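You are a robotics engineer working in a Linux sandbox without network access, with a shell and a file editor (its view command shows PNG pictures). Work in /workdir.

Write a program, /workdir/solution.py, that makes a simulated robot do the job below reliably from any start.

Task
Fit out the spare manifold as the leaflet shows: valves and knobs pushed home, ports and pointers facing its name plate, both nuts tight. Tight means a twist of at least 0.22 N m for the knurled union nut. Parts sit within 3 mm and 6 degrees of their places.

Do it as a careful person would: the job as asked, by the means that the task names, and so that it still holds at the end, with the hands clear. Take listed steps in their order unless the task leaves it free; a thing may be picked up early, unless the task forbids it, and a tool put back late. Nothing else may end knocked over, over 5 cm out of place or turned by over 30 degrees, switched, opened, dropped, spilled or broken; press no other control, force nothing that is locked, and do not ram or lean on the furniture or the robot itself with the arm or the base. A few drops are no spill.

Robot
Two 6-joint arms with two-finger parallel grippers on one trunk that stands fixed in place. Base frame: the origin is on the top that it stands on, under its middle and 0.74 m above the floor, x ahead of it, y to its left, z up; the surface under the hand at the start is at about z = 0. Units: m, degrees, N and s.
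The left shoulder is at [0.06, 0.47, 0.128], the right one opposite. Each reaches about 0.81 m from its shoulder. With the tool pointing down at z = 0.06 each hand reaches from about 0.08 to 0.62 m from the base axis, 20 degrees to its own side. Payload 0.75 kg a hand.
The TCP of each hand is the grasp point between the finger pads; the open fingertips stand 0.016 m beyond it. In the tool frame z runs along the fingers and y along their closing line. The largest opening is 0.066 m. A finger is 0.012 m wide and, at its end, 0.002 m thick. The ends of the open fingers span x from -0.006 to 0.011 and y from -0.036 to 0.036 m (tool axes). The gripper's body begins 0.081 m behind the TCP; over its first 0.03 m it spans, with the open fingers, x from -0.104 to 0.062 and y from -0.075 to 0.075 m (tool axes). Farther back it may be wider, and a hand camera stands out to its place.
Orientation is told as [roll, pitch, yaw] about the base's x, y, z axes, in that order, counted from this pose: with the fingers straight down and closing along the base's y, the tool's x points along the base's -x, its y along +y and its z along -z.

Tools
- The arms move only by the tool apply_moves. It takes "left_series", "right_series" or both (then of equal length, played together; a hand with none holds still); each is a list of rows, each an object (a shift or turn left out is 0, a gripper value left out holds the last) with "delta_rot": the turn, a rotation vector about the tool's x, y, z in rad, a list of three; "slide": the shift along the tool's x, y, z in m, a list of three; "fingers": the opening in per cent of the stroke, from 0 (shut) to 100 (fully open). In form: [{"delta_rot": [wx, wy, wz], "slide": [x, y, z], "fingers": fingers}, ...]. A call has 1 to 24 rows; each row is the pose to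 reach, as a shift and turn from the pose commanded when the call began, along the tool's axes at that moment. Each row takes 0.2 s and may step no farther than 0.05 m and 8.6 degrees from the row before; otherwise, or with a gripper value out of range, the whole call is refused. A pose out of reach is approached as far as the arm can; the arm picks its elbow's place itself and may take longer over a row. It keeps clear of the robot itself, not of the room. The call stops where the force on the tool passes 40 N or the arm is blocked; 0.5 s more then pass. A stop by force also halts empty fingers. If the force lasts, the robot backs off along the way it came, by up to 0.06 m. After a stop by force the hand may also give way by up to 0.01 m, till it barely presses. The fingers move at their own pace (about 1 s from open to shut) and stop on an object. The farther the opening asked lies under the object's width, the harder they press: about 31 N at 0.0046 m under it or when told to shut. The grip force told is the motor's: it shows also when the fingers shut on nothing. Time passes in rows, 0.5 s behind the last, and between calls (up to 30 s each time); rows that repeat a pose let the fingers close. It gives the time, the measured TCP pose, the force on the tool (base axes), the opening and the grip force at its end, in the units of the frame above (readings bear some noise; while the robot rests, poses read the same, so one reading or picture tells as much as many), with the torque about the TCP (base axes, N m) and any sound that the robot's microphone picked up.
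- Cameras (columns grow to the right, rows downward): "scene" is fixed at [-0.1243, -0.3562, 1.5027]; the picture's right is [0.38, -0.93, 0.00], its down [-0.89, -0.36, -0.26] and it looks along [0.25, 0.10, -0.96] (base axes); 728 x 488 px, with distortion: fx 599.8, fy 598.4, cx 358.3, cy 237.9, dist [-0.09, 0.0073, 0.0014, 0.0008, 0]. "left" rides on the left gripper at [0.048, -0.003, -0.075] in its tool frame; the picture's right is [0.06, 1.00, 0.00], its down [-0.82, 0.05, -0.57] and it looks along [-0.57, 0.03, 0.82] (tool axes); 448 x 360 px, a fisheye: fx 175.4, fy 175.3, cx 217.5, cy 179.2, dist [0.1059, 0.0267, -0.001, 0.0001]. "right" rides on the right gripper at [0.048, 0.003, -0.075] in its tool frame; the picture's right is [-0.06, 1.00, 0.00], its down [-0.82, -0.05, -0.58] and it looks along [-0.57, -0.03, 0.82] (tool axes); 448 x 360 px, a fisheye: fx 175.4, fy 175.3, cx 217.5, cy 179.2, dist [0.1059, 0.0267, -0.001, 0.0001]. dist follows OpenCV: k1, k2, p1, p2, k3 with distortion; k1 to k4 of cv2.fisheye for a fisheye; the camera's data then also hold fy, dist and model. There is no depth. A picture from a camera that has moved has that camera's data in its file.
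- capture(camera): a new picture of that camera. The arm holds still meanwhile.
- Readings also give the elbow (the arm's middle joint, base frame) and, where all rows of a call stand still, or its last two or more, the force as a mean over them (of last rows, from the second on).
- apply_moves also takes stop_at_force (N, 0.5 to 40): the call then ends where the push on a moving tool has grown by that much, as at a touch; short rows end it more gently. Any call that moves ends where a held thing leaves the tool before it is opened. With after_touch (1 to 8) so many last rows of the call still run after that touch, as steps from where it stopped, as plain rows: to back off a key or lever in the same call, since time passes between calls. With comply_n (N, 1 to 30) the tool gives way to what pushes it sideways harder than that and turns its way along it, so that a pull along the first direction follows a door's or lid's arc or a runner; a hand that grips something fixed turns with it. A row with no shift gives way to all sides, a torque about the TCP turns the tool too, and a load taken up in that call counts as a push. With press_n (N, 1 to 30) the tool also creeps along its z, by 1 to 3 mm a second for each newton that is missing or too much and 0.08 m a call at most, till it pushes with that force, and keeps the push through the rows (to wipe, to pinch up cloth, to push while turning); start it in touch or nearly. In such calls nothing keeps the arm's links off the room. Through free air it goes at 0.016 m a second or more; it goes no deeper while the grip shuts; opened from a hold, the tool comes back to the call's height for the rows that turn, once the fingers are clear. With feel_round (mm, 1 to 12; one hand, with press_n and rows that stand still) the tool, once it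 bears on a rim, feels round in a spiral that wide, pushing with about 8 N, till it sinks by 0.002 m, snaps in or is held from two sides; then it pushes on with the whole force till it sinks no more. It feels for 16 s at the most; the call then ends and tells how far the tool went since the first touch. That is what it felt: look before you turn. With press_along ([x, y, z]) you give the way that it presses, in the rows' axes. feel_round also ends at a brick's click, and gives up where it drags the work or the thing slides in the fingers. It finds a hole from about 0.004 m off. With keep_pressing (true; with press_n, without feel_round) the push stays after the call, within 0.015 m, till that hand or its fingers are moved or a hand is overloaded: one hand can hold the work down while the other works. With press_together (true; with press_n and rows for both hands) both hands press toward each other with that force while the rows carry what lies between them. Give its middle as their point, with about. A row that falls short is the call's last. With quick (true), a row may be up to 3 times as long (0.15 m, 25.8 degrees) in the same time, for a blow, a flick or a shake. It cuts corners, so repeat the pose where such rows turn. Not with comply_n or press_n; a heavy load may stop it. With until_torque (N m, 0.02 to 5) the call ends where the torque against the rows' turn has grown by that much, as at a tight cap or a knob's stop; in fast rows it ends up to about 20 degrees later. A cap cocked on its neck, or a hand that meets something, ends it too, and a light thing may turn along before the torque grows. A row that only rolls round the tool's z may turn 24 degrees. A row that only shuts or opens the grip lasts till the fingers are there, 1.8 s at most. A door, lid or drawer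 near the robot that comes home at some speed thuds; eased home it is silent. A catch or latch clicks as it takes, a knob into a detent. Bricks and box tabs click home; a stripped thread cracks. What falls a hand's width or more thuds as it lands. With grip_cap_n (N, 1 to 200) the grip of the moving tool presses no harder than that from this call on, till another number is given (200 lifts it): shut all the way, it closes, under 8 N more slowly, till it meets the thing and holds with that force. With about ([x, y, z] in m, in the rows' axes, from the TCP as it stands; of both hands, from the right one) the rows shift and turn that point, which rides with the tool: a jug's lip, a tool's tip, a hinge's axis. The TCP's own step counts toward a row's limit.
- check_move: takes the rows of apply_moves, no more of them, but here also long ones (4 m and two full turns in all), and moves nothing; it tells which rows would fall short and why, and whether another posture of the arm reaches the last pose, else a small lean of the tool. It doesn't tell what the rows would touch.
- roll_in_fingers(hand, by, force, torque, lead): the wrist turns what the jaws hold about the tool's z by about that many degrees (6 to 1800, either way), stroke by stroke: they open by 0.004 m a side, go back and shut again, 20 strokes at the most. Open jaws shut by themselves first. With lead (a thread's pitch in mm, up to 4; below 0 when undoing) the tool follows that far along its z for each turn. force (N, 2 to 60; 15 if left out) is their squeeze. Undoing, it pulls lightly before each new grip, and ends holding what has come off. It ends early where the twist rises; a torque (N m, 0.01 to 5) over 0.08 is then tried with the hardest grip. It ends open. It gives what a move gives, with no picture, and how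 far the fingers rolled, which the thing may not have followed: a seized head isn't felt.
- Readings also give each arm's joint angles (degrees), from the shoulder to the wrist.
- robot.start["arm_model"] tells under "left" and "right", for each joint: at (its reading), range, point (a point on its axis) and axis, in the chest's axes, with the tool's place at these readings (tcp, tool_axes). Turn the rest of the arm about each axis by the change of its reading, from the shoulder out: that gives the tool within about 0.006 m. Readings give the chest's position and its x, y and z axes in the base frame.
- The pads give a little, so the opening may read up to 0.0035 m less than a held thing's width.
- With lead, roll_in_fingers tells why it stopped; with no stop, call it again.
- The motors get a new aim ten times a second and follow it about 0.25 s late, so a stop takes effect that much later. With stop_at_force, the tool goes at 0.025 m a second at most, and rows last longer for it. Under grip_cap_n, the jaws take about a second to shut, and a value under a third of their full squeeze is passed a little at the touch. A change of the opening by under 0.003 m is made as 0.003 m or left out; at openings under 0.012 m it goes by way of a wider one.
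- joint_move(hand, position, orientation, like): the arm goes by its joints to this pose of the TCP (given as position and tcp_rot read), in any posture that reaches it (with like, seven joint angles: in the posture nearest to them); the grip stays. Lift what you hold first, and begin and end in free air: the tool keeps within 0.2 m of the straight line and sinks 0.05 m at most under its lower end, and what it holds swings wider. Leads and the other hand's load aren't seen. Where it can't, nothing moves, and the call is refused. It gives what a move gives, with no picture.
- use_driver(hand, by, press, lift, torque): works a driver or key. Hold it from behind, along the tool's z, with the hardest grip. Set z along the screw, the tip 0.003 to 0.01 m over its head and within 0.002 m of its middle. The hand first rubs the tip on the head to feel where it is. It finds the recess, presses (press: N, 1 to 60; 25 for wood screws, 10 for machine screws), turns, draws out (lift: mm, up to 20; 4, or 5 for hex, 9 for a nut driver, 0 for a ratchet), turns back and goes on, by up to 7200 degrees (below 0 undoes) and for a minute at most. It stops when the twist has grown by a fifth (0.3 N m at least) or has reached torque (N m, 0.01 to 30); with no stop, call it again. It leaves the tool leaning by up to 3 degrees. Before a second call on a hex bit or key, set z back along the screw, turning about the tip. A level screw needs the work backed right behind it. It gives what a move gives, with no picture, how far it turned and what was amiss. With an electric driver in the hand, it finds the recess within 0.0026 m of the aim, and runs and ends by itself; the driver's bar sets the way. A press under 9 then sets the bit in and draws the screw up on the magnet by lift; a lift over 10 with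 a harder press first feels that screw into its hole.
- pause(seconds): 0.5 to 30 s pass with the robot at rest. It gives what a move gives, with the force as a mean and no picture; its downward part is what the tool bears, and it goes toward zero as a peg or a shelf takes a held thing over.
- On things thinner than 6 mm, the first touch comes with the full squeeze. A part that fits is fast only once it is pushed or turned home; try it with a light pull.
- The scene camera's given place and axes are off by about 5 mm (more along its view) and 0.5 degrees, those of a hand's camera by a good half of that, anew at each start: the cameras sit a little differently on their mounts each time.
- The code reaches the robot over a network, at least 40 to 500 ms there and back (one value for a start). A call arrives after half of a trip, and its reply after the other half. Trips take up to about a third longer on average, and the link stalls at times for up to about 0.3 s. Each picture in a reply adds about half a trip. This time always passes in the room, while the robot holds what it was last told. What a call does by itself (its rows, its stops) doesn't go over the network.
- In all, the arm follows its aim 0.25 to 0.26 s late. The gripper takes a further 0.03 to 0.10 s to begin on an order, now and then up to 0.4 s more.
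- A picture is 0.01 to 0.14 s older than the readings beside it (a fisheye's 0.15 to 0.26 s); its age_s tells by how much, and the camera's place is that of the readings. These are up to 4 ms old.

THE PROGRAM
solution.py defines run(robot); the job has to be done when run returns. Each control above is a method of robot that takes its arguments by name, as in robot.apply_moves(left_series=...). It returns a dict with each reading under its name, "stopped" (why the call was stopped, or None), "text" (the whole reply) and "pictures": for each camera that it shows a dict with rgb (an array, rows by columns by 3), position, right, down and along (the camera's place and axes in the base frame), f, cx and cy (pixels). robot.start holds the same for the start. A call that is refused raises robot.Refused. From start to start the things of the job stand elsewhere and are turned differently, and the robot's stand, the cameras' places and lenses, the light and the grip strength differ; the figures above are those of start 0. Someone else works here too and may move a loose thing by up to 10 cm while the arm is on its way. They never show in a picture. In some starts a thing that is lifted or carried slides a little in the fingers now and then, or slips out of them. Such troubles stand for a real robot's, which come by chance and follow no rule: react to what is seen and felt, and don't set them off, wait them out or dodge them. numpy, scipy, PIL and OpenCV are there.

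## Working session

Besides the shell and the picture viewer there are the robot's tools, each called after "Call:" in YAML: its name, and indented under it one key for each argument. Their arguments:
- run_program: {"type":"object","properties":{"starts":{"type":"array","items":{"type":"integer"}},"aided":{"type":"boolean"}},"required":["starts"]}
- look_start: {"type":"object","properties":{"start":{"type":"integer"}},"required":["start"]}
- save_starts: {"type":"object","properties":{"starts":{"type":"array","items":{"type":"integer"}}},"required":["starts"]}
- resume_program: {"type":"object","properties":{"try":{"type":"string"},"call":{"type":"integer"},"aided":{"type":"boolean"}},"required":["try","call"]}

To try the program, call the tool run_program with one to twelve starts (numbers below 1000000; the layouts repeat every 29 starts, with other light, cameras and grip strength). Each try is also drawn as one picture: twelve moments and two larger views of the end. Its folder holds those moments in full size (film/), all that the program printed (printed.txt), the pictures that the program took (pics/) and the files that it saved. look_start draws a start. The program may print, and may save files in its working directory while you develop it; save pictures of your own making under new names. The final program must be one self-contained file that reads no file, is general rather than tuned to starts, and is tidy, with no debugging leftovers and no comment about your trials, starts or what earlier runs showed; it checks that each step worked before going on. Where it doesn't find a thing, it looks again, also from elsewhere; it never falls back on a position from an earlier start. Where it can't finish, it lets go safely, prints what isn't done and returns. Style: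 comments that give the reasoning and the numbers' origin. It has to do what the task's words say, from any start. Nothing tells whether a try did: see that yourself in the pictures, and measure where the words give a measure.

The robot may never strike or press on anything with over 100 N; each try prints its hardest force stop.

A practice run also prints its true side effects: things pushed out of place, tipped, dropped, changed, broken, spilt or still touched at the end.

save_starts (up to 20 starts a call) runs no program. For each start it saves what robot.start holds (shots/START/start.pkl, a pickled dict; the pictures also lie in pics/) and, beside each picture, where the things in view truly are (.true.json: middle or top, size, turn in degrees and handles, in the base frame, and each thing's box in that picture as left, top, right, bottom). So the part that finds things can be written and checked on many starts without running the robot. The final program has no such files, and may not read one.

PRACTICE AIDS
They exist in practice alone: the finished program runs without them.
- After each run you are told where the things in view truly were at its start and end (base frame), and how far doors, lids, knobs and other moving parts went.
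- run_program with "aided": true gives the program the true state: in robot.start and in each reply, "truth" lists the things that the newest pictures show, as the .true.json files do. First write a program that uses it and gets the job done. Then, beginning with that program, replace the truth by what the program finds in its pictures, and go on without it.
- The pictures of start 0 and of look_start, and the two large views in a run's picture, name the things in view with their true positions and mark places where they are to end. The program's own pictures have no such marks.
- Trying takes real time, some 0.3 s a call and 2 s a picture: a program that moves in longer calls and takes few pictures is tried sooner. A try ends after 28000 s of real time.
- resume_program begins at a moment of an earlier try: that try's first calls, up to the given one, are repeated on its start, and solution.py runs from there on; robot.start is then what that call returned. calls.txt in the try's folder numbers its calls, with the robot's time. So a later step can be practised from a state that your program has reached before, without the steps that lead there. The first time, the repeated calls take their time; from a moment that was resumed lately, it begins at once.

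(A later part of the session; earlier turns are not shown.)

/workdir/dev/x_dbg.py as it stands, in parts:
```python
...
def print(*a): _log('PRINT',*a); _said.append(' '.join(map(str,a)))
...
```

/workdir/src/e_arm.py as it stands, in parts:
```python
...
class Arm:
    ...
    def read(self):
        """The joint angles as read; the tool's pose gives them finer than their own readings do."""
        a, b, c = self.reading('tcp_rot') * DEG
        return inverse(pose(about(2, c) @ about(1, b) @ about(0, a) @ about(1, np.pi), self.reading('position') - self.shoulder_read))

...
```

```bash
cd /workdir; cat > /tmp/v.py <<'E'
import glob,os,cv2,numpy as np,sys
run=sys.argv[1]
calls=[l.split() for l in open('runs/%s/calls.txt'%run) if l[0].isdigit()]
fs=iter(sorted([f for f in glob.glob('runs/%s/pics/*.png'%run) if not os.path.basename(f).startswith('000')],key=lambda f:int(os.path.basename(f).split('_')[0])))
out=[]
for a,b in zip(calls,calls[1:]+calls[-1:]):
    pass
prev=0
for c in calls:
    t=float(c[1]); s=os.path.basename(next(fs))[:-4].replace('_left','L').replace('_right','R') if c[-1]=='capture' else ('J' if c[-1]=='joint_move' else '')+'%.1f'%(t-prev)
    if t>float(sys.argv[2]): out.append(s)
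    prev=t
print(' '.join(out))
E
python /tmp/v.py 049_start434 1080
```

```text
3.4 655L 3.4 657L 4.7 3.8 2.2 661R 1.0 0.8 1.5 0.7 1.0 2.0 668R 5.0 3.4 1.8 672R 1.1 1.0 1.0 676R 0.9 0.8 1.0 1.2 1.0 1.8 683R 2.7 686R 5.0 4.8 2.4 690L 1.2 0.8 2.4 2.4 2.4 2.4 1.9 698L J0.9 3.7 701L 4.2 703L 1.2 0.8 2.4 2.4 2.4 1.8 710L J0.9 3.8 713L 2.1 2.8 716L 6.0 4.8 3.0 721L 1.1 1.6 1.1 2.0 726L 2.1 2.6 2.4 730L 1.0 0.7 1.0 1.4 1.8 2.4 737L 5.1 4.0 740R 1.1 1.5 0.9 0.7 1.2 2.1 747R 5.3 1.7 1.8 751R 1.1 1.0 754R 1.0 1.3 1.2 1.0 1.8 761R 2.7 763R 2.8 765R 1.3 0.8 2.4 2.3 2.4 2.4 1.8 773R J0.9 3.0 776R 3.4 778R 1.2 0.9 0.8 0.7 2.4 2.4 2.4 1.8 787R J0.9 4.0 790R 4.2 3.2 793L 10.1 795L 1.1 1.6 1.2 2.0 801L 4.3 2.6 804L 1.2 0.8 0.8 1.8 1.8 3.0 811L 5.2 0.8 4.6 815R 1.1 1.6 1.2 2.0 820R 5.2 3.1 2.7 824R 1.2 1.0 1.0 828R 1.0 0.9 1.2 1.0 1.8 834R 2.7 836R 2.8 838R 1.3 0.7 0.8 0.8 2.4 2.4 2.4 2.4 1.7 849R J1.0 3.3 852R 3.6 854R 1.3 0.7 2.4 2.4 2.4 1.8 861R J0.9 3.4 864R 3.1 2.0 867R 1.5 4.9 1.4 871R 872R 2.2 3.1 875R 876R 1.8 4.4 2.0 880R 881R 3.7 2.4 884R 2.2 4.2 887R 1.4 2.4 890R 891R 3.3 894R 895R 2.3 897R 898R 2.3 900R 4.3
```

```bash
cd /workdir; python - <<'E'
import cv2,numpy as np
d='runs/049_start434/pics/'
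rows=[['690_left','698_left','701_left','703_left','710_left','713_left'],['765_right','773_right','776_right','778_right','787_right','790_right'],['838_right','849_right','852_right','854_right','861_right','864_right']]
cv2.imwrite('/tmp/a.png',np.vstack([np.hstack([cv2.putText(cv2.resize(cv2.imread(d+f+'.png')[10:210,118:318],(290,290),interpolation=cv2.INTER_CUBIC),f,(3,14),0,.5,(0,0,255),1) for f in r]) for r in rows]))
E
grep -c "did not go home" runs/04[0-4]*/printed.txt runs/049*/printed.txt | grep -v ":0"
```

```text
runs/041_start403/printed.txt:2
runs/041_start405/printed.txt:3
runs/043_start412/printed.txt:1
runs/044_start418/printed.txt:1
runs/044_start419/printed.txt:2
runs/049_start430/printed.txt:1
runs/049_start433/printed.txt:1
runs/049_start434/printed.txt:3
```

View /tmp/a.png

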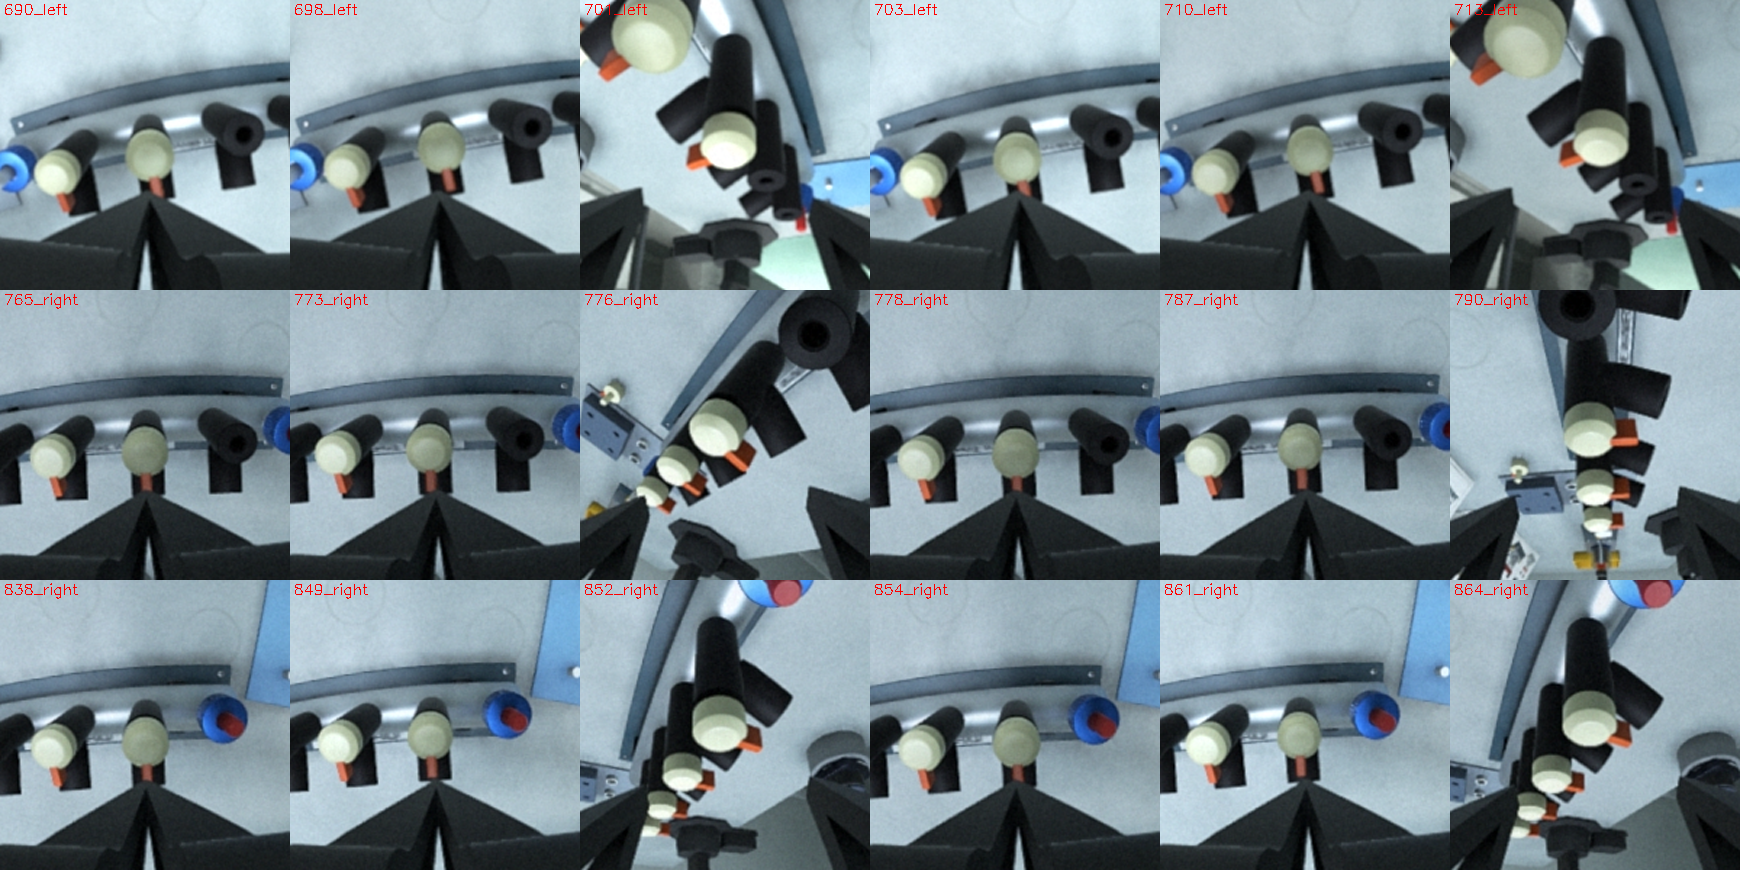

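Call:
run_program:
  starts: [435,436,437,438,439,440,441]

```text
start 435: the program ran to its end; ended at 1636 s after 839 calls; force stops 0; side effects: none; picture: runs/050_start435/film.png
truly, at the start (base frame, m): centring ring middle [0.174, 0.233, 0.006], turned -80.0 degrees; hose nipple middle [0.201, -0.023, 0.01], turned -122.0 degrees; centring ring middle [0.275, 0.084, 0.007], turned 16.0 degrees; blanking plug middle [0.085, 0.104, 0.02], turned -26.0 degrees; manifold y valve middle [0.069, -0.17, 0.015], turned 123.0 degrees; cream stem knob middle [0.124, 0.162, 0.012], turned -118.0 degrees; manifold y valve middle [0.204, -0.577, 0.015], turned -45.0 degrees; cream stem knob middle [0.389, 0.33, 0.012], turned 123.0 degrees; manifold y valve middle [0.207, -0.201, 0.018], turned 165.0 degrees; cream stem knob middle [0.507, 0.038, 0.012], turned 167.0 degrees; manifold y valve middle [0.362, -0.586, 0.015], turned -92.0 degrees; cream stem knob middle [0.172, -0.099, 0.012], turned 115.0 degrees; knurled union nut middle [0.338, -0.183, 0.016], turned 8.0 degrees; knurled union nut middle [0.44, -0.037, 0.013], turned 34.0 degrees; valve board middle [0.335, -0.435, 0.011], turned -90.0 degrees; fittings board middle [0.335, 0.17, 0.015], turned -90.0 degrees
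truly, at the end (base frame, m): hose nipple middle [0.28, 0.042, 0.114], turned -62.0 degrees; blanking plug middle [0.28, -0.282, 0.114], turned -147.0 degrees; manifold y valve middle [0.261, -0.023, 0.105], turned -91.0 degrees; cream stem knob middle [0.274, -0.088, 0.143], turned -90.0 degrees; manifold y valve middle [0.261, -0.216, 0.105], turned -90.0 degrees; cream stem knob middle [0.273, -0.023, 0.143], turned -90.0 degrees; manifold y valve middle [0.261, -0.087, 0.105], turned -93.0 degrees; cream stem knob middle [0.274, -0.216, 0.143], turned -90.0 degrees; manifold y valve middle [0.261, -0.152, 0.105], turned -90.0 degrees; cream stem knob middle [0.274, -0.152, 0.143], turned -88.0 degrees; knurled union nut middle [0.28, -0.282, 0.092], turned 55.0 degrees; knurled union nut middle [0.28, 0.042, 0.092], turned 50.0 degrees; black thumb nut middle [0.285, 0.494, 0.124], turned -90.0 degrees; black thumb nut middle [0.285, 0.406, 0.124], turned -90.0 degrees; red clamp bar middle [0.285, 0.45, 0.109], turned -90.0 degrees; clear trap hood middle [0.285, 0.45, 0.068], turned -90.0 degrees
The manifold is fitted out.

start 436: the program ran to its end; ended at 1466 s after 869 calls; force stops 0; side effects: none; picture: runs/050_start436/film.png
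truly, at the start (base frame, m): centring ring middle [0.446, 0.125, 0.006], turned -123.0 degrees; hose nipple middle [0.441, 0.386, 0.02], turned -38.0 degrees; centring ring middle [0.064, 0.143, 0.006], turned 67.0 degrees; blanking plug middle [0.432, 0.041, 0.02], turned -124.0 degrees; manifold y valve middle [0.389, -0.082, 0.015], turned 146.0 degrees; cream stem knob middle [0.205, 0.059, 0.012], turned 136.0 degrees; manifold y valve middle [0.354, -0.39, 0.021], turned 106.0 degrees; cream stem knob middle [0.229, 0.202, 0.013], turned 89.0 degrees; manifold y valve middle [0.226, -0.063, 0.018], turned 167.0 degrees; cream stem knob middle [0.303, 0.257, 0.019], turned -29.0 degrees; manifold y valve middle [0.339, -0.248, 0.021], turned 0.0 degrees; cream stem knob middle [0.191, 0.314, 0.012], turned 177.0 degrees; knurled union nut middle [0.081, 0.287, 0.013], turned 98.0 degrees; knurled union nut middle [0.376, 0.112, 0.013], turned 132.0 degrees; fittings board middle [0.335, 0.27, 0.015], turned -90.0 degrees; new cartridge middle [0.275, 0.4, 0.028], turned -90.0 degrees
truly, at the end (base frame, m): hose nipple middle [0.28, 0.143, 0.114], turned -50.0 degrees; blanking plug middle [0.28, -0.183, 0.114], turned -126.0 degrees; manifold y valve middle [0.261, 0.012, 0.105], turned -89.0 degrees; cream stem knob middle [0.274, -0.052, 0.143], turned -91.0 degrees; manifold y valve middle [0.261, -0.052, 0.105], turned -90.0 degrees; cream stem knob middle [0.274, -0.116, 0.143], turned -91.0 degrees; manifold y valve middle [0.261, 0.077, 0.105], turned -91.0 degrees; cream stem knob middle [0.274, 0.077, 0.143], turned -90.0 degrees; manifold y valve middle [0.261, -0.116, 0.105], turned -90.0 degrees; cream stem knob middle [0.274, 0.013,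 0.143], turned -90.0 degrees; knurled union nut middle [0.28, 0.142, 0.092], turned 70.0 degrees; knurled union nut middle [0.28, -0.182, 0.092], turned 157.0 degrees; black thumb nut middle [0.285, 0.506, 0.124], turned -90.0 degrees; red clamp bar middle [0.285, 0.55, 0.109], turned -90.0 degrees; clear trap hood middle [0.285, 0.55, 0.068], turned -90.0 degrees; brown cartridge middle [0.285, 0.55, 0.061], turned -90.0 degrees
The manifold is fitted out.

start 437: the program ran to its end; ended at 1385 s after 776 calls; force stops 0; side effects: none; picture: runs/050_start437/film.png
truly, at the start (base frame, m): centring ring middle [0.155, 0.042, 0.006], turned -135.0 degrees; hose nipple middle [0.373, 0.006, 0.02], turned -116.0 degrees; centring ring middle [0.261, 0.165, 0.012], turned 131.0 degrees; blanking plug middle [0.203, -0.032, 0.02], turned 79.0 degrees; manifold y valve middle [0.37, -0.557, 0.015], turned 155.0 degrees; cream stem knob middle [0.484, 0.048, 0.012], turned -39.0 degrees; manifold y valve middle [0.253, -0.521, 0.016], turned -109.0 degrees; cream stem knob middle [0.355, -0.149, 0.015], turned 73.0 degrees; manifold y valve middle [0.451, -0.175, 0.015], turned 139.0 degrees; cream stem knob middle [0.38, -0.066, 0.012], turned -73.0 degrees; manifold y valve middle [0.433, -0.41, 0.018], turned 11.0 degrees; cream stem knob middle [0.13, -0.163, 0.013], turned -113.0 degrees; knurled union nut middle [0.4, 0.29, 0.013], turned 142.0 degrees; knurled union nut middle [0.128, -0.043, 0.013], turned 88.0 degrees; fittings board middle [0.346, 0.167, 0.015], turned -90.0 degrees; valve board middle [0.304, -0.416, 0.011], turned -88.0 degrees
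truly, at the end (base frame, m): hose nipple middle [0.28, 0.043, 0.114], turned -102.0 degrees; blanking plug middle [0.28, -0.282, 0.114], turned 138.0 degrees; manifold y valve middle [0.261, -0.152, 0.105], turned -90.0 degrees; cream stem knob middle [0.274, -0.024, 0.143], turned -91.0 degrees; manifold y valve middle [0.261, -0.216, 0.105], turned -90.0 degrees; cream stem knob middle [0.274, -0.216, 0.143], turned -90.0 degrees; manifold y valve middle [0.261, -0.024, 0.105], turned -90.0 degrees; cream stem knob middle [0.274, -0.152, 0.143], turned -90.0 degrees; manifold y valve middle [0.261, -0.088, 0.105], turned -89.0 degrees; cream stem knob middle [0.274, -0.088, 0.143], turned -91.0 degrees; knurled union nut middle [0.28, 0.042, 0.092], turned -51.0 degrees; knurled union nut middle [0.28, -0.282, 0.092], turned 0.0 degrees; black thumb nut middle [0.285, 0.494, 0.124], turned -90.0 degrees; black thumb nut middle [0.285, 0.406, 0.124], turned -90.0 degrees; red clamp bar middle [0.285, 0.45, 0.109], turned -90.0 degrees; clear trap hood middle [0.285, 0.45, 0.068], turned -90.0 degrees
knob 3: the knob sits in the fingers so that it cannot be set down there
The manifold is fitted out.

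start 438: the program ran to its end; ended at 1434 s after 801 calls; force stops 0; side effects: none; picture: runs/050_start438/film.png
truly, at the start (base frame, m): centring ring middle [0.402, 0.186, 0.006], turned 111.0 degrees; hose nipple middle [0.456, -0.064, 0.02], turned -111.0 degrees; centring ring middle [0.464, 0.219, 0.006], turned -112.0 degrees; blanking plug middle [0.078, 0.091, 0.02], turned -159.0 degrees; manifold y valve middle [0.477, -0.388, 0.015], turned 64.0 degrees; cream stem knob middle [0.412, -0.078, 0.012], turned 6.0 degrees; manifold y valve middle [0.148, -0.225, 0.015], turned 108.0 degrees; cream stem knob middle [0.18, -0.033, 0.012], turned 53.0 degrees; manifold y valve middle [0.156, -0.596, 0.015], turned -74.0 degrees; cream stem knob middle [0.223, 0.087, 0.018], turned 170.0 degrees; manifold y valve middle [0.395, -0.259, 0.015], turned 91.0 degrees; cream stem knob middle [0.306, 0.091, 0.018], turned -134.0 degrees; knurled union nut middle [0.387, -0.012, 0.016], turned -95.0 degrees; knurled union nut middle [0.438, -0.178, 0.013], turned -52.0 degrees; black thumb nut middle [0.285, 0.306, 0.124], turned -90.0 degrees; new cartridge middle [0.275, 0.2, 0.028], turned -90.0 degrees
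truly, at the end (base frame, m): centring ring middle [0.28, -0.058, 0.092], turned -41.0 degrees; hose nipple middle [0.28, -0.057, 0.114], turned -98.0 degrees; centring ring middle [0.28, -0.382, 0.092], turned -83.0 degrees; blanking plug middle [0.28, -0.383, 0.114], turned 49.0 degrees; manifold y valve middle [0.261, -0.252, 0.105], turned -89.0 degrees; cream stem knob middle [0.274, -0.124, 0.143], turned -90.0 degrees; manifold y valve middle [0.261, -0.188, 0.105], turned -89.0 degrees; cream stem knob middle [0.274, -0.188, 0.143], turned -90.0 degrees; manifold y valve middle [0.261, -0.316, 0.105], turned -89.0 degrees; cream stem knob middle [0.274, -0.316, 0.143], turned -91.0 degrees; manifold y valve middle [0.261, -0.124, 0.105], turned -90.0 degrees; cream stem knob middle [0.274, -0.252, 0.143], turned -90.0 degrees; knurled union nut middle [0.28, -0.058, 0.092], turned -140.0 degrees; knurled union nut middle [0.28, -0.382, 0.092], turned 175.0 degrees; black thumb nut middle [0.285, 0.394, 0.124], turned -90.0 degrees; red clamp bar middle [0.285, 0.35, 0.109], turned -90.0 degrees
The manifold is fitted out.

start 439: the program ran to its end; ended at 1616 s after 834 calls; force stops 0; side effects: none; picture: runs/050_start439/film.png
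truly, at the start (base frame, m): centring ring middle [0.383, 0.153, 0.006], turned -52.0 degrees; hose nipple middle [0.579, 0.261, 0.02], turned 98.0 degrees; centring ring middle [0.298, 0.269, 0.012], turned 50.0 degrees; blanking plug middle [0.06, 0.203, 0.02], turned -105.0 degrees; manifold y valve middle [0.207, -0.353, 0.018], turned 169.0 degrees; cream stem knob middle [0.362, 0.397, 0.012], turned 30.0 degrees; manifold y valve middle [0.346, -0.275, 0.021], turned -102.0 degrees; cream stem knob middle [0.366, -0.024, 0.012], turned -94.0 degrees; manifold y valve middle [0.294, -0.464, 0.015], turned 154.0 degrees; cream stem knob middle [0.443, 0.051, 0.012], turned -41.0 degrees; manifold y valve middle [0.205, -0.105, 0.016], turned 174.0 degrees; cream stem knob middle [0.177, 0.146, 0.012], turned -53.0 degrees; knurled union nut middle [0.23, 0.001, 0.017], turned -28.0 degrees; knurled union nut middle [0.449, 0.154, 0.013], turned 41.0 degrees; fittings board middle [0.335, 0.27, 0.015], turned -90.0 degrees; valve board middle [0.341, -0.326, 0.011], turned -85.0 degrees
truly, at the end (base frame, m): hose nipple middle [0.28, 0.143, 0.114], turned 76.0 degrees; blanking plug middle [0.28, -0.182, 0.114], turned 150.0 degrees; manifold y valve middle [0.261, -0.052, 0.105], turned -89.0 degrees; cream stem knob middle [0.274, 0.076, 0.143], turned -89.0 degrees; manifold y valve middle [0.261, -0.116, 0.105], turned -90.0 degrees; cream stem knob middle [0.274, -0.115, 0.143], turned -93.0 degrees; manifold y valve middle [0.261, 0.012, 0.105], turned -90.0 degrees; cream stem knob middle [0.273, -0.052, 0.143], turned -90.0 degrees; manifold y valve middle [0.261, 0.076, 0.105], turned -90.0 degrees; cream stem knob middle [0.274, 0.012,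 0.143], turned -90.0 degrees; knurled union nut middle [0.28, -0.182, 0.092], turned -28.0 degrees; knurled union nut middle [0.28, 0.142, 0.092], turned 42.0 degrees; black thumb nut middle [0.285, 0.506, 0.124], turned -90.0 degrees; red clamp bar middle [0.285, 0.55, 0.109], turned -90.0 degrees; black thumb nut middle [0.285, 0.594, 0.124], turned -90.0 degrees; clear trap hood middle [0.285, 0.55, 0.068], turned -90.0 degrees
right centring ring: a ring was not where it had been seen
knob 3: the knob 3 did not go home
The manifold is fitted out.

start 440: the program ran to its end; ended at 1665 s after 816 calls; force stops 0; side effects: none; picture: runs/050_start440/film.png
truly, at the start (base frame, m): centring ring middle [0.346, 0.263, 0.006], turned 149.0 degrees; centring ring middle [0.169, -0.012, 0.006], turned 169.0 degrees; blanking plug middle [0.42, -0.006, 0.02], turned 177.0 degrees; manifold y valve middle [0.368, -0.212, 0.015], turned -100.0 degrees; cream stem knob middle [0.178, 0.11, 0.012], turned -22.0 degrees; manifold y valve middle [0.462, -0.28, 0.015], turned 164.0 degrees; cream stem knob middle [0.349, -0.1, 0.012], turned -27.0 degrees; manifold y valve middle [0.41, -0.404, 0.019], turned 146.0 degrees; cream stem knob middle [0.485, 0.174, 0.012], turned 135.0 degrees; manifold y valve middle [0.201, -0.261, 0.016], turned 161.0 degrees; cream stem knob middle [0.229, 0.064, 0.016], turned -172.0 degrees; knurled union nut middle [0.335, -0.021, 0.016], turned 118.0 degrees; knurled union nut middle [0.169, -0.069, 0.013], turned 110.0 degrees; fittings board middle [0.335, 0.17, 0.015], turned -90.0 degrees; leaflet middle [0.619, -0.12, 0.133], turned -90.0 degrees; new cartridge middle [0.275, 0.3, 0.028], turned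 -90.0 degrees
truly, at the end (base frame, m): hose nipple middle [0.28, 0.042, 0.114], turned -132.0 degrees; blanking plug middle [0.28, -0.282, 0.114], turned 160.0 degrees; manifold y valve middle [0.261, -0.152, 0.105], turned -90.0 degrees; cream stem knob middle [0.274, -0.024, 0.143], turned -88.0 degrees; manifold y valve middle [0.261, -0.024, 0.105], turned -90.0 degrees; cream stem knob middle [0.274, -0.216, 0.143], turned -92.0 degrees; manifold y valve middle [0.261, -0.088, 0.105], turned -89.0 degrees; cream stem knob middle [0.274, -0.152, 0.143], turned -91.0 degrees; manifold y valve middle [0.261, -0.216, 0.105], turned -91.0 degrees; cream stem knob middle [0.274, -0.088, 0.143], turned -90.0 degrees; knurled union nut middle [0.28, 0.042, 0.092], turned -167.0 degrees; knurled union nut middle [0.28, -0.282, 0.092], turned 20.0 degrees; black thumb nut middle [0.285, 0.494, 0.124], turned -90.0 degrees; black thumb nut middle [0.285, 0.406, 0.124], turned -90.0 degrees; red clamp bar middle [0.285, 0.45, 0.109], turned -90.0 degrees; clear trap hood middle [0.285, 0.45, 0.068], turned -90.0 degrees
The manifold is fitted out.

start 441: the program ran to its end; ended at 1598 s after 873 calls; force stops 0; side effects: none; picture: runs/050_start441/film.png
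truly, at the start (base frame, m): centring ring middle [0.347, 0.364, 0.006], turned -158.0 degrees; hose nipple middle [0.467, 0.038, 0.02], turned -85.0 degrees; centring ring middle [0.388, 0.033, 0.006], turned -145.0 degrees; blanking plug middle [0.209, 0.154, 0.01], turned -100.0 degrees; manifold y valve middle [0.329, -0.276, 0.018], turned 74.0 degrees; cream stem knob middle [0.447, 0.156, 0.012], turned 46.0 degrees; manifold y valve middle [0.175, -0.17, 0.015], turned -39.0 degrees; cream stem knob middle [0.173, 0.3, 0.012], turned -41.0 degrees; manifold y valve middle [0.141, -0.037, 0.015], turned 83.0 degrees; cream stem knob middle [0.376, -0.091, 0.012], turned -174.0 degrees; manifold y valve middle [0.11, -0.34, 0.015], turned -145.0 degrees; cream stem knob middle [0.215, 0.046, 0.012], turned 1.0 degrees; knurled union nut middle [0.06, 0.156, 0.013], turned -127.0 degrees; knurled union nut middle [0.265, 0.326, 0.019], turned -3.0 degrees; fittings board middle [0.335, 0.27, 0.015], turned -90.0 degrees; black thumb nut middle [0.285, 0.506, 0.124], turned -90.0 degrees
truly, at the end (base frame, m): hose nipple middle [0.28, 0.142, 0.114], turned -56.0 degrees; blanking plug middle [0.28, -0.182, 0.114], turned 30.0 degrees; manifold y valve middle [0.261, -0.052, 0.105], turned -90.0 degrees; cream stem knob middle [0.274, -0.116, 0.143], turned -91.0 degrees; manifold y valve middle [0.261, 0.013, 0.105], turned -90.0 degrees; cream stem knob middle [0.274, 0.013, 0.143], turned -90.0 degrees; manifold y valve middle [0.261, 0.076, 0.105], turned -90.0 degrees; cream stem knob middle [0.274, -0.052, 0.143], turned -92.0 degrees; manifold y valve middle [0.261, -0.116, 0.105], turned -90.0 degrees; cream stem knob middle [0.273, 0.077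, 0.143], turned -90.0 degrees; knurled union nut middle [0.28, -0.182, 0.092], turned -5.0 degrees; knurled union nut middle [0.28, 0.142, 0.092], turned -65.0 degrees; black thumb nut middle [0.285, 0.506, 0.124], turned -90.0 degrees; red clamp bar middle [0.285, 0.55, 0.109], turned -90.0 degrees; black thumb nut middle [0.285, 0.594, 0.124], turned -90.0 degrees; clear trap hood middle [0.285, 0.55, 0.068], turned -90.0 degrees
knob 4: the knob 4 did not go home
The manifold is fitted out.
```

View /workdir/runs/050_start441/film.png

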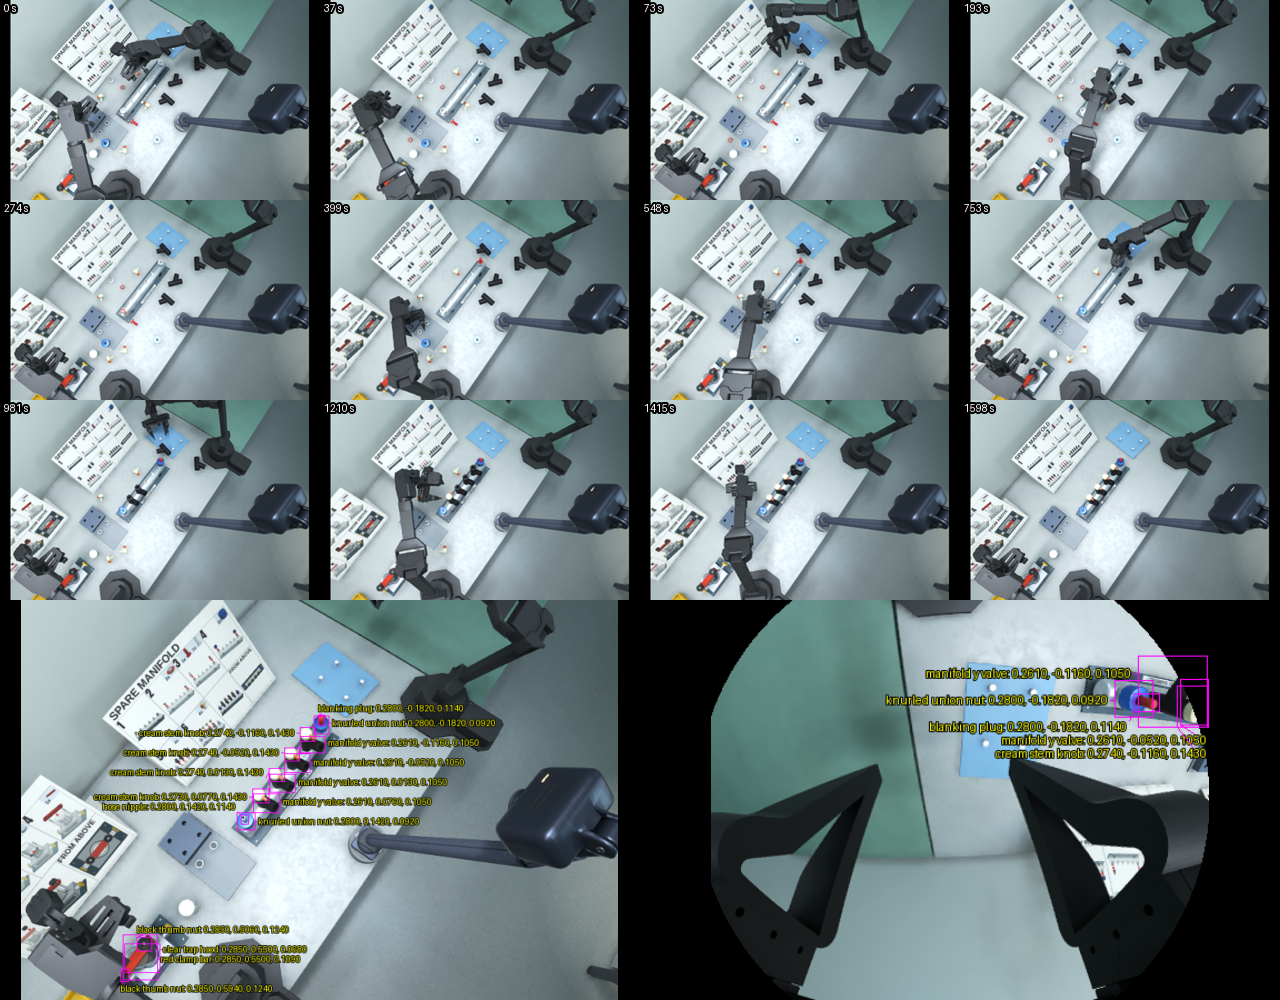

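Call:
run_program:
  starts: [442,443,444,445,446,447,448]

```text
start 442: the program ran to its end; ended at 1487 s after 830 calls; force stops 0; side effects: none; picture: runs/051_start442/film.png
truly, at the start (base frame, m): centring ring middle [0.369, -0.038, 0.006], turned -166.0 degrees; hose nipple middle [0.156, 0.053, 0.02], turned -61.0 degrees; centring ring middle [0.152, 0.291, 0.006], turned -79.0 degrees; blanking plug middle [0.103, 0.074, 0.02], turned 51.0 degrees; manifold y valve middle [0.112, -0.046, 0.015], turned -97.0 degrees; cream stem knob middle [0.427, 0.37, 0.012], turned 11.0 degrees; manifold y valve middle [0.366, -0.434, 0.021], turned -118.0 degrees; cream stem knob middle [0.367, -0.09, 0.012], turned 43.0 degrees; manifold y valve middle [0.424, -0.26, 0.02], turned 53.0 degrees; cream stem knob middle [0.444, -0.051, 0.012], turned -90.0 degrees; manifold y valve middle [0.127, -0.186, 0.015], turned 0.0 degrees; cream stem knob middle [0.456, 0.192, 0.012], turned -143.0 degrees; knurled union nut middle [0.608, 0.245, 0.013], turned -24.0 degrees; knurled union nut middle [0.457, 0.084, 0.013], turned -159.0 degrees; fittings board middle [0.339, 0.282, 0.015], turned -90.0 degrees; valve board middle [0.386, -0.362, 0.011], turned -72.0 degrees
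truly, at the end (base frame, m): hose nipple middle [0.279, 0.142, 0.114], turned 92.0 degrees; blanking plug middle [0.281, -0.182, 0.114], turned 1.0 degrees; manifold y valve middle [0.261, -0.116, 0.105], turned -90.0 degrees; cream stem knob middle [0.274, 0.076, 0.143], turned -91.0 degrees; manifold y valve middle [0.261, 0.012, 0.105], turned -91.0 degrees; cream stem knob middle [0.274, -0.052, 0.143], turned -91.0 degrees; manifold y valve middle [0.261, 0.076, 0.105], turned -90.0 degrees; cream stem knob middle [0.274, -0.116, 0.143], turned -91.0 degrees; manifold y valve middle [0.261, -0.052, 0.105], turned -91.0 degrees; cream stem knob middle [0.274, 0.012, 0.143], turned -91.0 degrees; knurled union nut middle [0.28, -0.182, 0.092], turned 66.0 degrees; knurled union nut middle [0.28, 0.142, 0.092], turned 53.0 degrees; black thumb nut middle [0.285, 0.506, 0.124], turned -90.0 degrees; red clamp bar middle [0.285, 0.55, 0.109], turned -90.0 degrees; black thumb nut middle [0.285, 0.594, 0.124], turned -90.0 degrees; clear trap hood middle [0.285, 0.55, 0.068], turned -90.0 degrees
The manifold is fitted out.

start 443: the program ran to its end; ended at 1658 s after 927 calls; force stops 0; side effects: none; picture: runs/051_start443/film.png
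truly, at the start (base frame, m): centring ring middle [0.189, 0.142, 0.006], turned 134.0 degrees; hose nipple middle [0.072, 0.13, 0.02], turned 103.0 degrees; centring ring middle [0.183, -0.028, 0.006], turned 154.0 degrees; blanking plug middle [0.359, 0.039, 0.01], turned 59.0 degrees; manifold y valve middle [0.19, -0.286, 0.019], turned 146.0 degrees; cream stem knob middle [0.549, 0.271, 0.012], turned -176.0 degrees; manifold y valve middle [0.125, -0.159, 0.015], turned -19.0 degrees; cream stem knob middle [0.439, 0.411, 0.012], turned 142.0 degrees; manifold y valve middle [0.436, 0.004, 0.015], turned 8.0 degrees; cream stem knob middle [0.12, 0.239, 0.012], turned 142.0 degrees; manifold y valve middle [0.446, -0.136, 0.015], turned 86.0 degrees; cream stem knob middle [0.432, 0.286, 0.028], turned -105.0 degrees; knurled union nut middle [0.473, 0.132, 0.013], turned 35.0 degrees; knurled union nut middle [0.392, 0.143, 0.013], turned 27.0 degrees; black thumb nut middle [0.285, 0.506, 0.124], turned -90.0 degrees; new cartridge middle [0.275, 0.4, 0.028], turned -90.0 degrees
truly, at the end (base frame, m): hose nipple middle [0.28, 0.143, 0.114], turned 162.0 degrees; blanking plug middle [0.28, -0.182, 0.114], turned 92.0 degrees; manifold y valve middle [0.261, -0.052, 0.105], turned -90.0 degrees; cream stem knob middle [0.274, -0.116, 0.143], turned -92.0 degrees; manifold y valve middle [0.261, -0.116, 0.105], turned -90.0 degrees; cream stem knob middle [0.274, 0.012, 0.143], turned -87.0 degrees; manifold y valve middle [0.261, 0.076, 0.105], turned -89.0 degrees; cream stem knob middle [0.274, -0.052, 0.143], turned -90.0 degrees; manifold y valve middle [0.261, 0.012, 0.105], turned -90.0 degrees; cream stem knob middle [0.274, 0.076, 0.143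], turned -91.0 degrees; knurled union nut middle [0.28, 0.142, 0.092], turned -86.0 degrees; knurled union nut middle [0.28, -0.182, 0.092], turned 1.0 degrees; black thumb nut middle [0.285, 0.506, 0.124], turned -90.0 degrees; red clamp bar middle [0.285, 0.55, 0.109], turned -90.0 degrees; black thumb nut middle [0.285, 0.594, 0.124], turned -90.0 degrees; clear trap hood middle [0.285, 0.55, 0.068], turned -90.0 degrees
left union nut: a nut was not where it had been seen
The manifold is fitted out.

start 444: the program ran to its end; ended at 1523 s after 804 calls; force stops 0; side effects: none; picture: runs/051_start444/film.png
truly, at the start (base frame, m): centring ring middle [0.437, 0.365, 0.006], turned -17.0 degrees; hose nipple middle [0.196, 0.243, 0.023], turned 82.0 degrees; centring ring middle [0.423, 0.023, 0.006], turned -76.0 degrees; blanking plug middle [0.198, 0.01, 0.02], turned 110.0 degrees; manifold y valve middle [0.106, -0.061, 0.015], turned 118.0 degrees; cream stem knob middle [0.075, 0.214, 0.012], turned -55.0 degrees; manifold y valve middle [0.108, -0.255, 0.015], turned -113.0 degrees; cream stem knob middle [0.488, 0.288, 0.02], turned 41.0 degrees; manifold y valve middle [0.416, -0.09, 0.015], turned 154.0 degrees; cream stem knob middle [0.108, 0.32, 0.012], turned -5.0 degrees; manifold y valve middle [0.32, -0.458, 0.019], turned -114.0 degrees; cream stem knob middle [0.08, 0.065, 0.013], turned 68.0 degrees; knurled union nut middle [0.443, 0.155, 0.013], turned 89.0 degrees; knurled union nut middle [0.336, 0.001, 0.016], turned -62.0 degrees; black thumb nut middle [0.285, 0.506, 0.124], turned -90.0 degrees; new cartridge middle [0.275, 0.4, 0.028], turned -90.0 degrees
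truly, at the end (base frame, m): hose nipple middle [0.28, 0.142, 0.114], turned -162.0 degrees; blanking plug middle [0.279, -0.182, 0.114], turned -11.0 degrees; manifold y valve middle [0.261, 0.076, 0.105], turned -90.0 degrees; cream stem knob middle [0.273, 0.012, 0.143], turned -90.0 degrees; manifold y valve middle [0.261, -0.115, 0.105], turned -93.0 degrees; cream stem knob middle [0.274, -0.052, 0.143], turned -89.0 degrees; manifold y valve middle [0.261, 0.012, 0.105], turned -90.0 degrees; cream stem knob middle [0.274, 0.076, 0.143], turned -91.0 degrees; manifold y valve middle [0.261, -0.052, 0.105], turned -90.0 degrees; cream stem knob middle [0.274, -0.116, 0.143], turned -92.0 degrees; knurled union nut middle [0.28, 0.142, 0.092], turned 151.0 degrees; knurled union nut middle [0.28, -0.182, 0.092], turned 46.0 degrees; black thumb nut middle [0.285, 0.506, 0.124], turned -90.0 degrees; red clamp bar middle [0.285, 0.55, 0.109], turned -90.0 degrees; black thumb nut middle [0.285, 0.594, 0.124], turned -90.0 degrees; clear trap hood middle [0.285, 0.55, 0.068], turned -90.0 degrees
The manifold is fitted out.

start 445: the program ran to its end; ended at 1423 s after 837 calls; force stops 0; side effects: none; picture: runs/051_start445/film.png
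truly, at the start (base frame, m): centring ring middle [0.108, 0.197, 0.006], turned -89.0 degrees; hose nipple middle [0.385, -0.002, 0.02], turned 96.0 degrees; centring ring middle [0.374, -0.06, 0.006], turned 146.0 degrees; blanking plug middle [0.429, 0.06, 0.02], turned 113.0 degrees; manifold y valve middle [0.152, -0.341, 0.015], turned 147.0 degrees; cream stem knob middle [0.101, 0.244, 0.012], turned -74.0 degrees; manifold y valve middle [0.466, -0.213, 0.015], turned 102.0 degrees; cream stem knob middle [0.357, 0.077, 0.012], turned 12.0 degrees; manifold y valve middle [0.45, -0.316, 0.021], turned -99.0 degrees; cream stem knob middle [0.257, 0.309, 0.018], turned 49.0 degrees; manifold y valve middle [0.356, -0.256, 0.019], turned 84.0 degrees; cream stem knob middle [0.406, 0.423, 0.012], turned -54.0 degrees; knurled union nut middle [0.437, 0.138, 0.013], turned -131.0 degrees; knurled union nut middle [0.235, 0.211, 0.018], turned 85.0 degrees; black thumb nut middle [0.285, 0.506, 0.124], turned -90.0 degrees; fittings board middle [0.343, 0.268, 0.015], turned -96.0 degrees
truly, at the end (base frame, m): hose nipple middle [0.28, 0.141, 0.114], turned 112.0 degrees; blanking plug middle [0.28, -0.182, 0.114], turned 96.0 degrees; manifold y valve middle [0.261, -0.116, 0.105], turned -90.0 degrees; cream stem knob middle [0.274, -0.052, 0.143], turned -90.0 degrees; manifold y valve middle [0.261, -0.052, 0.105], turned -90.0 degrees; cream stem knob middle [0.274, -0.116, 0.143], turned -92.0 degrees; manifold y valve middle [0.261, 0.076, 0.105], turned -90.0 degrees; cream stem knob middle [0.274, 0.076, 0.143], turned -90.0 degrees; manifold y valve middle [0.261, 0.012, 0.105], turned -90.0 degrees; cream stem knob middle [0.273, 0.013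, 0.143], turned -90.0 degrees; knurled union nut middle [0.28, -0.182, 0.092], turned -133.0 degrees; knurled union nut middle [0.28, 0.142, 0.092], turned 115.0 degrees; black thumb nut middle [0.285, 0.506, 0.124], turned -90.0 degrees; red clamp bar middle [0.285, 0.55, 0.109], turned -90.0 degrees; black thumb nut middle [0.285, 0.594, 0.124], turned -90.0 degrees; clear trap hood middle [0.285, 0.55, 0.068], turned -90.0 degrees
valve 4: a valve was not where it had been seen
The manifold is fitted out.

start 446: the program ran to its end; ended at 1601 s after 819 calls; force stops 0; side effects: none; picture: runs/051_start446/film.png
truly, at the start (base frame, m): centring ring middle [0.519, 0.268, 0.006], turned -136.0 degrees; hose nipple middle [0.412, 0.101, 0.02], turned -23.0 degrees; centring ring middle [0.386, 0.049, 0.006], turned -30.0 degrees; blanking plug middle [0.171, 0.325, 0.02], turned -1.0 degrees; manifold y valve middle [0.174, -0.347, 0.019], turned -166.0 degrees; cream stem knob middle [0.466, 0.006, 0.012], turned -18.0 degrees; manifold y valve middle [0.175, -0.134, 0.015], turned 113.0 degrees; cream stem knob middle [0.386, -0.065, 0.012], turned 64.0 degrees; manifold y valve middle [0.426, -0.219, 0.015], turned -106.0 degrees; cream stem knob middle [0.468, 0.083, 0.012], turned 162.0 degrees; manifold y valve middle [0.211, -0.222, 0.017], turned -129.0 degrees; cream stem knob middle [0.199, -0.026, 0.013], turned -87.0 degrees; knurled union nut middle [0.439, 0.174, 0.013], turned -9.0 degrees; knurled union nut middle [0.428, 0.409, 0.013], turned -125.0 degrees; black thumb nut middle [0.285, 0.506, 0.124], turned -90.0 degrees; fittings board middle [0.335, 0.27, 0.015], turned -90.0 degrees
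truly, at the end (base frame, m): hose nipple middle [0.28, 0.142, 0.114], turned 93.0 degrees; blanking plug middle [0.28, -0.182, 0.114], turned -122.0 degrees; manifold y valve middle [0.261, -0.116, 0.105], turned -90.0 degrees; cream stem knob middle [0.275, 0.014, 0.143], turned -91.0 degrees; manifold y valve middle [0.261, 0.013, 0.105], turned -92.0 degrees; cream stem knob middle [0.274, 0.076, 0.143], turned -91.0 degrees; manifold y valve middle [0.261, -0.052, 0.105], turned -90.0 degrees; cream stem knob middle [0.274, -0.052, 0.143], turned -90.0 degrees; manifold y valve middle [0.261, 0.075, 0.105], turned -89.0 degrees; cream stem knob middle [0.274, -0.116, 0.143], turned -90.0 degrees; knurled union nut middle [0.28, -0.182, 0.092], turned -158.0 degrees; knurled union nut middle [0.28, 0.142, 0.092], turned 176.0 degrees; black thumb nut middle [0.285, 0.506, 0.124], turned -90.0 degrees; red clamp bar middle [0.285, 0.55, 0.109], turned -90.0 degrees; black thumb nut middle [0.285, 0.594, 0.124], turned -90.0 degrees; clear trap hood middle [0.285, 0.55, 0.068], turned -90.0 degrees
The manifold is fitted out.

start 447: the program ran to its end; ended at 1543 s after 921 calls; force stops 0; side effects: none; picture: runs/051_start447/film.png
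truly, at the start (base frame, m): centring ring middle [0.227, -0.041, 0.007], turned 99.0 degrees; hose nipple middle [0.127, 0.098, 0.02], turned -21.0 degrees; centring ring middle [0.416, -0.016, 0.006], turned 11.0 degrees; blanking plug middle [0.171, -0.234, 0.02], turned 59.0 degrees; manifold y valve middle [0.406, -0.107, 0.015], turned 142.0 degrees; cream stem knob middle [0.484, 0.287, 0.012], turned -11.0 degrees; manifold y valve middle [0.402, -0.256, 0.015], turned -67.0 degrees; cream stem knob middle [0.131, -0.001, 0.012], turned 7.0 degrees; manifold y valve middle [0.424, -0.571, 0.015], turned -6.0 degrees; cream stem knob middle [0.337, 0.253, 0.012], turned -114.0 degrees; manifold y valve middle [0.318, -0.399, 0.021], turned 66.0 degrees; cream stem knob middle [0.457, 0.059, 0.013], turned 168.0 degrees; knurled union nut middle [0.136, 0.272, 0.013], turned -23.0 degrees; knurled union nut middle [0.158, -0.081, 0.013], turned 176.0 degrees; fittings board middle [0.335, 0.17, 0.015], turned -90.0 degrees; new cartridge middle [0.275, 0.3, 0.028], turned -90.0 degrees
truly, at the end (base frame, m): hose nipple middle [0.279, 0.042, 0.114], turned -38.0 degrees; blanking plug middle [0.279, -0.282, 0.114], turned 117.0 degrees; manifold y valve middle [0.261, -0.024, 0.105], turned -90.0 degrees; cream stem knob middle [0.274, -0.024, 0.143], turned -89.0 degrees; manifold y valve middle [0.261, -0.216, 0.105], turned -90.0 degrees; cream stem knob middle [0.273, -0.088, 0.143], turned -90.0 degrees; manifold y valve middle [0.261, -0.152, 0.105], turned -89.0 degrees; cream stem knob middle [0.273, -0.216, 0.144], turned -92.0 degrees; manifold y valve middle [0.261, -0.088, 0.105], turned -90.0 degrees; cream stem knob middle [0.273,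 -0.152, 0.143], turned -92.0 degrees; knurled union nut middle [0.28, 0.042, 0.092], turned -148.0 degrees; knurled union nut middle [0.28, -0.282, 0.092], turned -32.0 degrees; black thumb nut middle [0.285, 0.494, 0.124], turned -90.0 degrees; black thumb nut middle [0.285, 0.406, 0.124], turned -90.0 degrees; red clamp bar middle [0.285, 0.45, 0.109], turned -90.0 degrees; clear trap hood middle [0.285, 0.45, 0.068], turned -90.0 degrees
left union nut: a nut was not where it had been seen
knob 3: the knob 3 did not go home
knob 4: the knob 4 did not go home
The manifold is fitted out.

start 448: the program ran to its end; ended at 1457 s after 806 calls; force stops 0; side effects: none; picture: runs/051_start448/film.png
truly, at the start (base frame, m): centring ring middle [0.157, 0.078, 0.006], turned 174.0 degrees; hose nipple middle [0.425, 0.408, 0.02], turned -39.0 degrees; centring ring middle [0.108, 0.073, 0.006], turned -133.0 degrees; blanking plug middle [0.286, 0.337, 0.023], turned 25.0 degrees; manifold y valve middle [0.453, -0.198, 0.015], turned 160.0 degrees; cream stem knob middle [0.37, 0.393, 0.012], turned 37.0 degrees; manifold y valve middle [0.267, -0.469, 0.016], turned -126.0 degrees; cream stem knob middle [0.383, -0.083, 0.012], turned 88.0 degrees; manifold y valve middle [0.141, -0.037, 0.015], turned 82.0 degrees; cream stem knob middle [0.398, 0.004, 0.012], turned -64.0 degrees; manifold y valve middle [0.157, -0.172, 0.015], turned -85.0 degrees; cream stem knob middle [0.098, 0.172, 0.013], turned -17.0 degrees; knurled union nut middle [0.434, 0.088, 0.013], turned 41.0 degrees; knurled union nut middle [0.434, 0.156, 0.013], turned -175.0 degrees; fittings board middle [0.331, 0.263, 0.015], turned -87.0 degrees; leaflet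 middle [0.62, -0.005, 0.133], turned -90.0 degrees
truly, at the end (base frame, m): hose nipple middle [0.28, 0.142, 0.114], turned -70.0 degrees; blanking plug middle [0.28, -0.182, 0.114], turned -156.0 degrees; manifold y valve middle [0.261, -0.116, 0.105], turned -90.0 degrees; cream stem knob middle [0.274, 0.077, 0.143], turned -91.0 degrees; manifold y valve middle [0.261, -0.052, 0.105], turned -91.0 degrees; cream stem knob middle [0.274, 0.012, 0.143], turned -90.0 degrees; manifold y valve middle [0.261, 0.012, 0.105], turned -90.0 degrees; cream stem knob middle [0.274, -0.052, 0.143], turned -91.0 degrees; manifold y valve middle [0.261, 0.076, 0.105], turned -89.0 degrees; cream stem knob middle [0.274, -0.116, 0.143], turned -90.0 degrees; knurled union nut middle [0.28, -0.182, 0.092], turned 73.0 degrees; knurled union nut middle [0.28, 0.142, 0.092], turned 126.0 degrees; black thumb nut middle [0.285, 0.506, 0.124], turned -90.0 degrees; red clamp bar middle [0.285, 0.55, 0.109], turned -90.0 degrees; black thumb nut middle [0.285, 0.594, 0.124], turned -90.0 degrees; clear trap hood middle [0.285, 0.55, 0.068], turned -90.0 degrees
knob 4: the knob 4 did not go home
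The manifold is fitted out.
```

```bash
cd /workdir; python /tmp/v.py 051_start447 1330; cat > /tmp/w.py <<'E'
import glob,re,collections
tot=collections.Counter()
for d in sorted(glob.glob('runs/049*')+glob.glob('runs/05*')):
    calls=[l.split() for l in open(d+'/calls.txt') if l[0].isdigit()]
    s=''; prev=0
    for c in calls:
        t=float(c[1]); dt=t-prev; prev=t
        s+={'capture':'C','joint_move':'J'}.get(c[-1],'m')+'%.1f '%dt
    seq=[(x[0],float(x[1:])) for x in s.split()]; out=[]
    for i in range(len(seq)-2):
        if seq[i+1][0]=='C' and seq[i+2][0]=='J' and seq[i][0]=='m':
            k=0
            while seq[i-1-k][0]=='m' and seq[i-1-k][1]>2.15: k+=1
            if k: out.append(k)
    print(d[5:],out,open(d+'/printed.txt').read().count('go home'))
E
python /tmp/w.py; cat dev/press.py | head -30
```

```text
2.4 2.4 2.3 1.8 835R J0.9 3.2 838R 3.6 840R 1.3 0.7 0.8 2.4 1.7 846R J0.8 3.2 849R 3.2 2.0 852R 2.6 4.8 1.5 1.6 857R 858R 1.8 3.9 1.8 862R 863R 1.9 3.2 866R 867R 2.1 1.8 870R 2.2 4.1 873R 3.0 875R 876R 2.2 878R 879R 3.0 881R 882R 2.3 884R 3.7 887R 1.0 1.2 1.2 0.9 1.0 1.7 894R 1.7 3.2 1.4 898R 899R 1.7 4.7 1.2 2.6 904R 905R 3.1 2.3 908R 909R 2.4 4.2 1.4 913R 914R 1.6 3.3 2.3 918R 2.1 4.2 921R 3.1 923R 924R 2.3 926R 927R 3.0 929R 930R 2.3 932R 3.9 934R 1.1 1.1 1.3 1.0 0.9 1.8 941R 3.5 944R 945R 1.7 3.6 1.7 949R 950R 1.7 4.8 0.9 2.8 955R 956R 1.6 3.8 2.5 960R 961R 1.9 4.1 964R 2.1 4.2 967R 3.0 969R 970R 2.2 972R 973R 3.0 975R 976R 2.4 978R 5.0
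049_start428 [3, 2, 2, 2, 4, 2, 2, 2] 0
049_start429 [2, 3, 2, 2, 2, 2, 1, 2] 0
049_start430 [2, 3, 3, 2, 3, 2, 4, 2, 3] 1
049_start431 [2, 2, 2, 2, 2, 2, 2, 2] 0
049_start432 [2, 3, 2, 2, 4, 4, 2, 2] 0
049_start433 [2, 2, 2, 2, 4, 4, 3, 1, 2] 1
049_start434 [2, 3, 3, 2, 3, 4, 3, 4, 3, 4, 3] 3
050_start435 [2, 2, 2, 2, 2, 1, 2, 2] 0
050_start436 [2, 3, 2, 2, 2, 2, 2, 3] 0
050_start437 [2, 2, 2, 2, 2, 2, 2, 2] 0
050_start438 [2, 2, 2, 2, 2, 2, 2, 2] 0
050_start439 [2, 3, 3, 2, 2, 2, 4, 3, 4] 1
050_start440 [3, 2, 2, 2, 3, 2, 2, 2] 0
050_start441 [3, 3, 2, 2, 2, 2, 3, 4, 3] 1
051_start442 [2, 3, 2, 3, 2, 2, 2, 2] 0
051_start443 [2, 2, 2, 2, 2, 4, 2, 1] 0
051_start444 [2, 3, 2, 2, 2, 3, 2, 4] 0
051_start445 [2, 3, 2, 2, 2, 3, 2, 3] 0
051_start446 [3, 3, 2, 2, 2, 2, 3, 2] 0
051_start447 [2, 2, 2, 2, 1, 3, 4, 3, 4, 1] 2
051_start448 [2, 3, 2, 2, 2, 2, 2, 4, 2] 1
import glob,re,collections,sys
C=collections.Counter()
for r in sorted(glob.glob('/workdir/runs/%s_start*'%sys.argv[1])):
    kind='?'; seq=[]; snap=False
    for l in open(r+'/dbg.txt'):
        m=re.search(r'== fasten (\w+)',l)
        if m: kind=m.group(1)
        if 'HEARD snap' in l: snap=True
        m=re.search(r' press (\d+) \[(.*?)\] F \[(.*?)\]',l)
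        if m: seq.append((int(m.group(1)),float(m.group(3).split()[2])))
        if 'examine' in l and seq:
            C[kind,seq[-1][0],snap]+=1; seq=[]
        if 'examine' in l: snap=False
for k in sorted(C): print(k,C[k])
```

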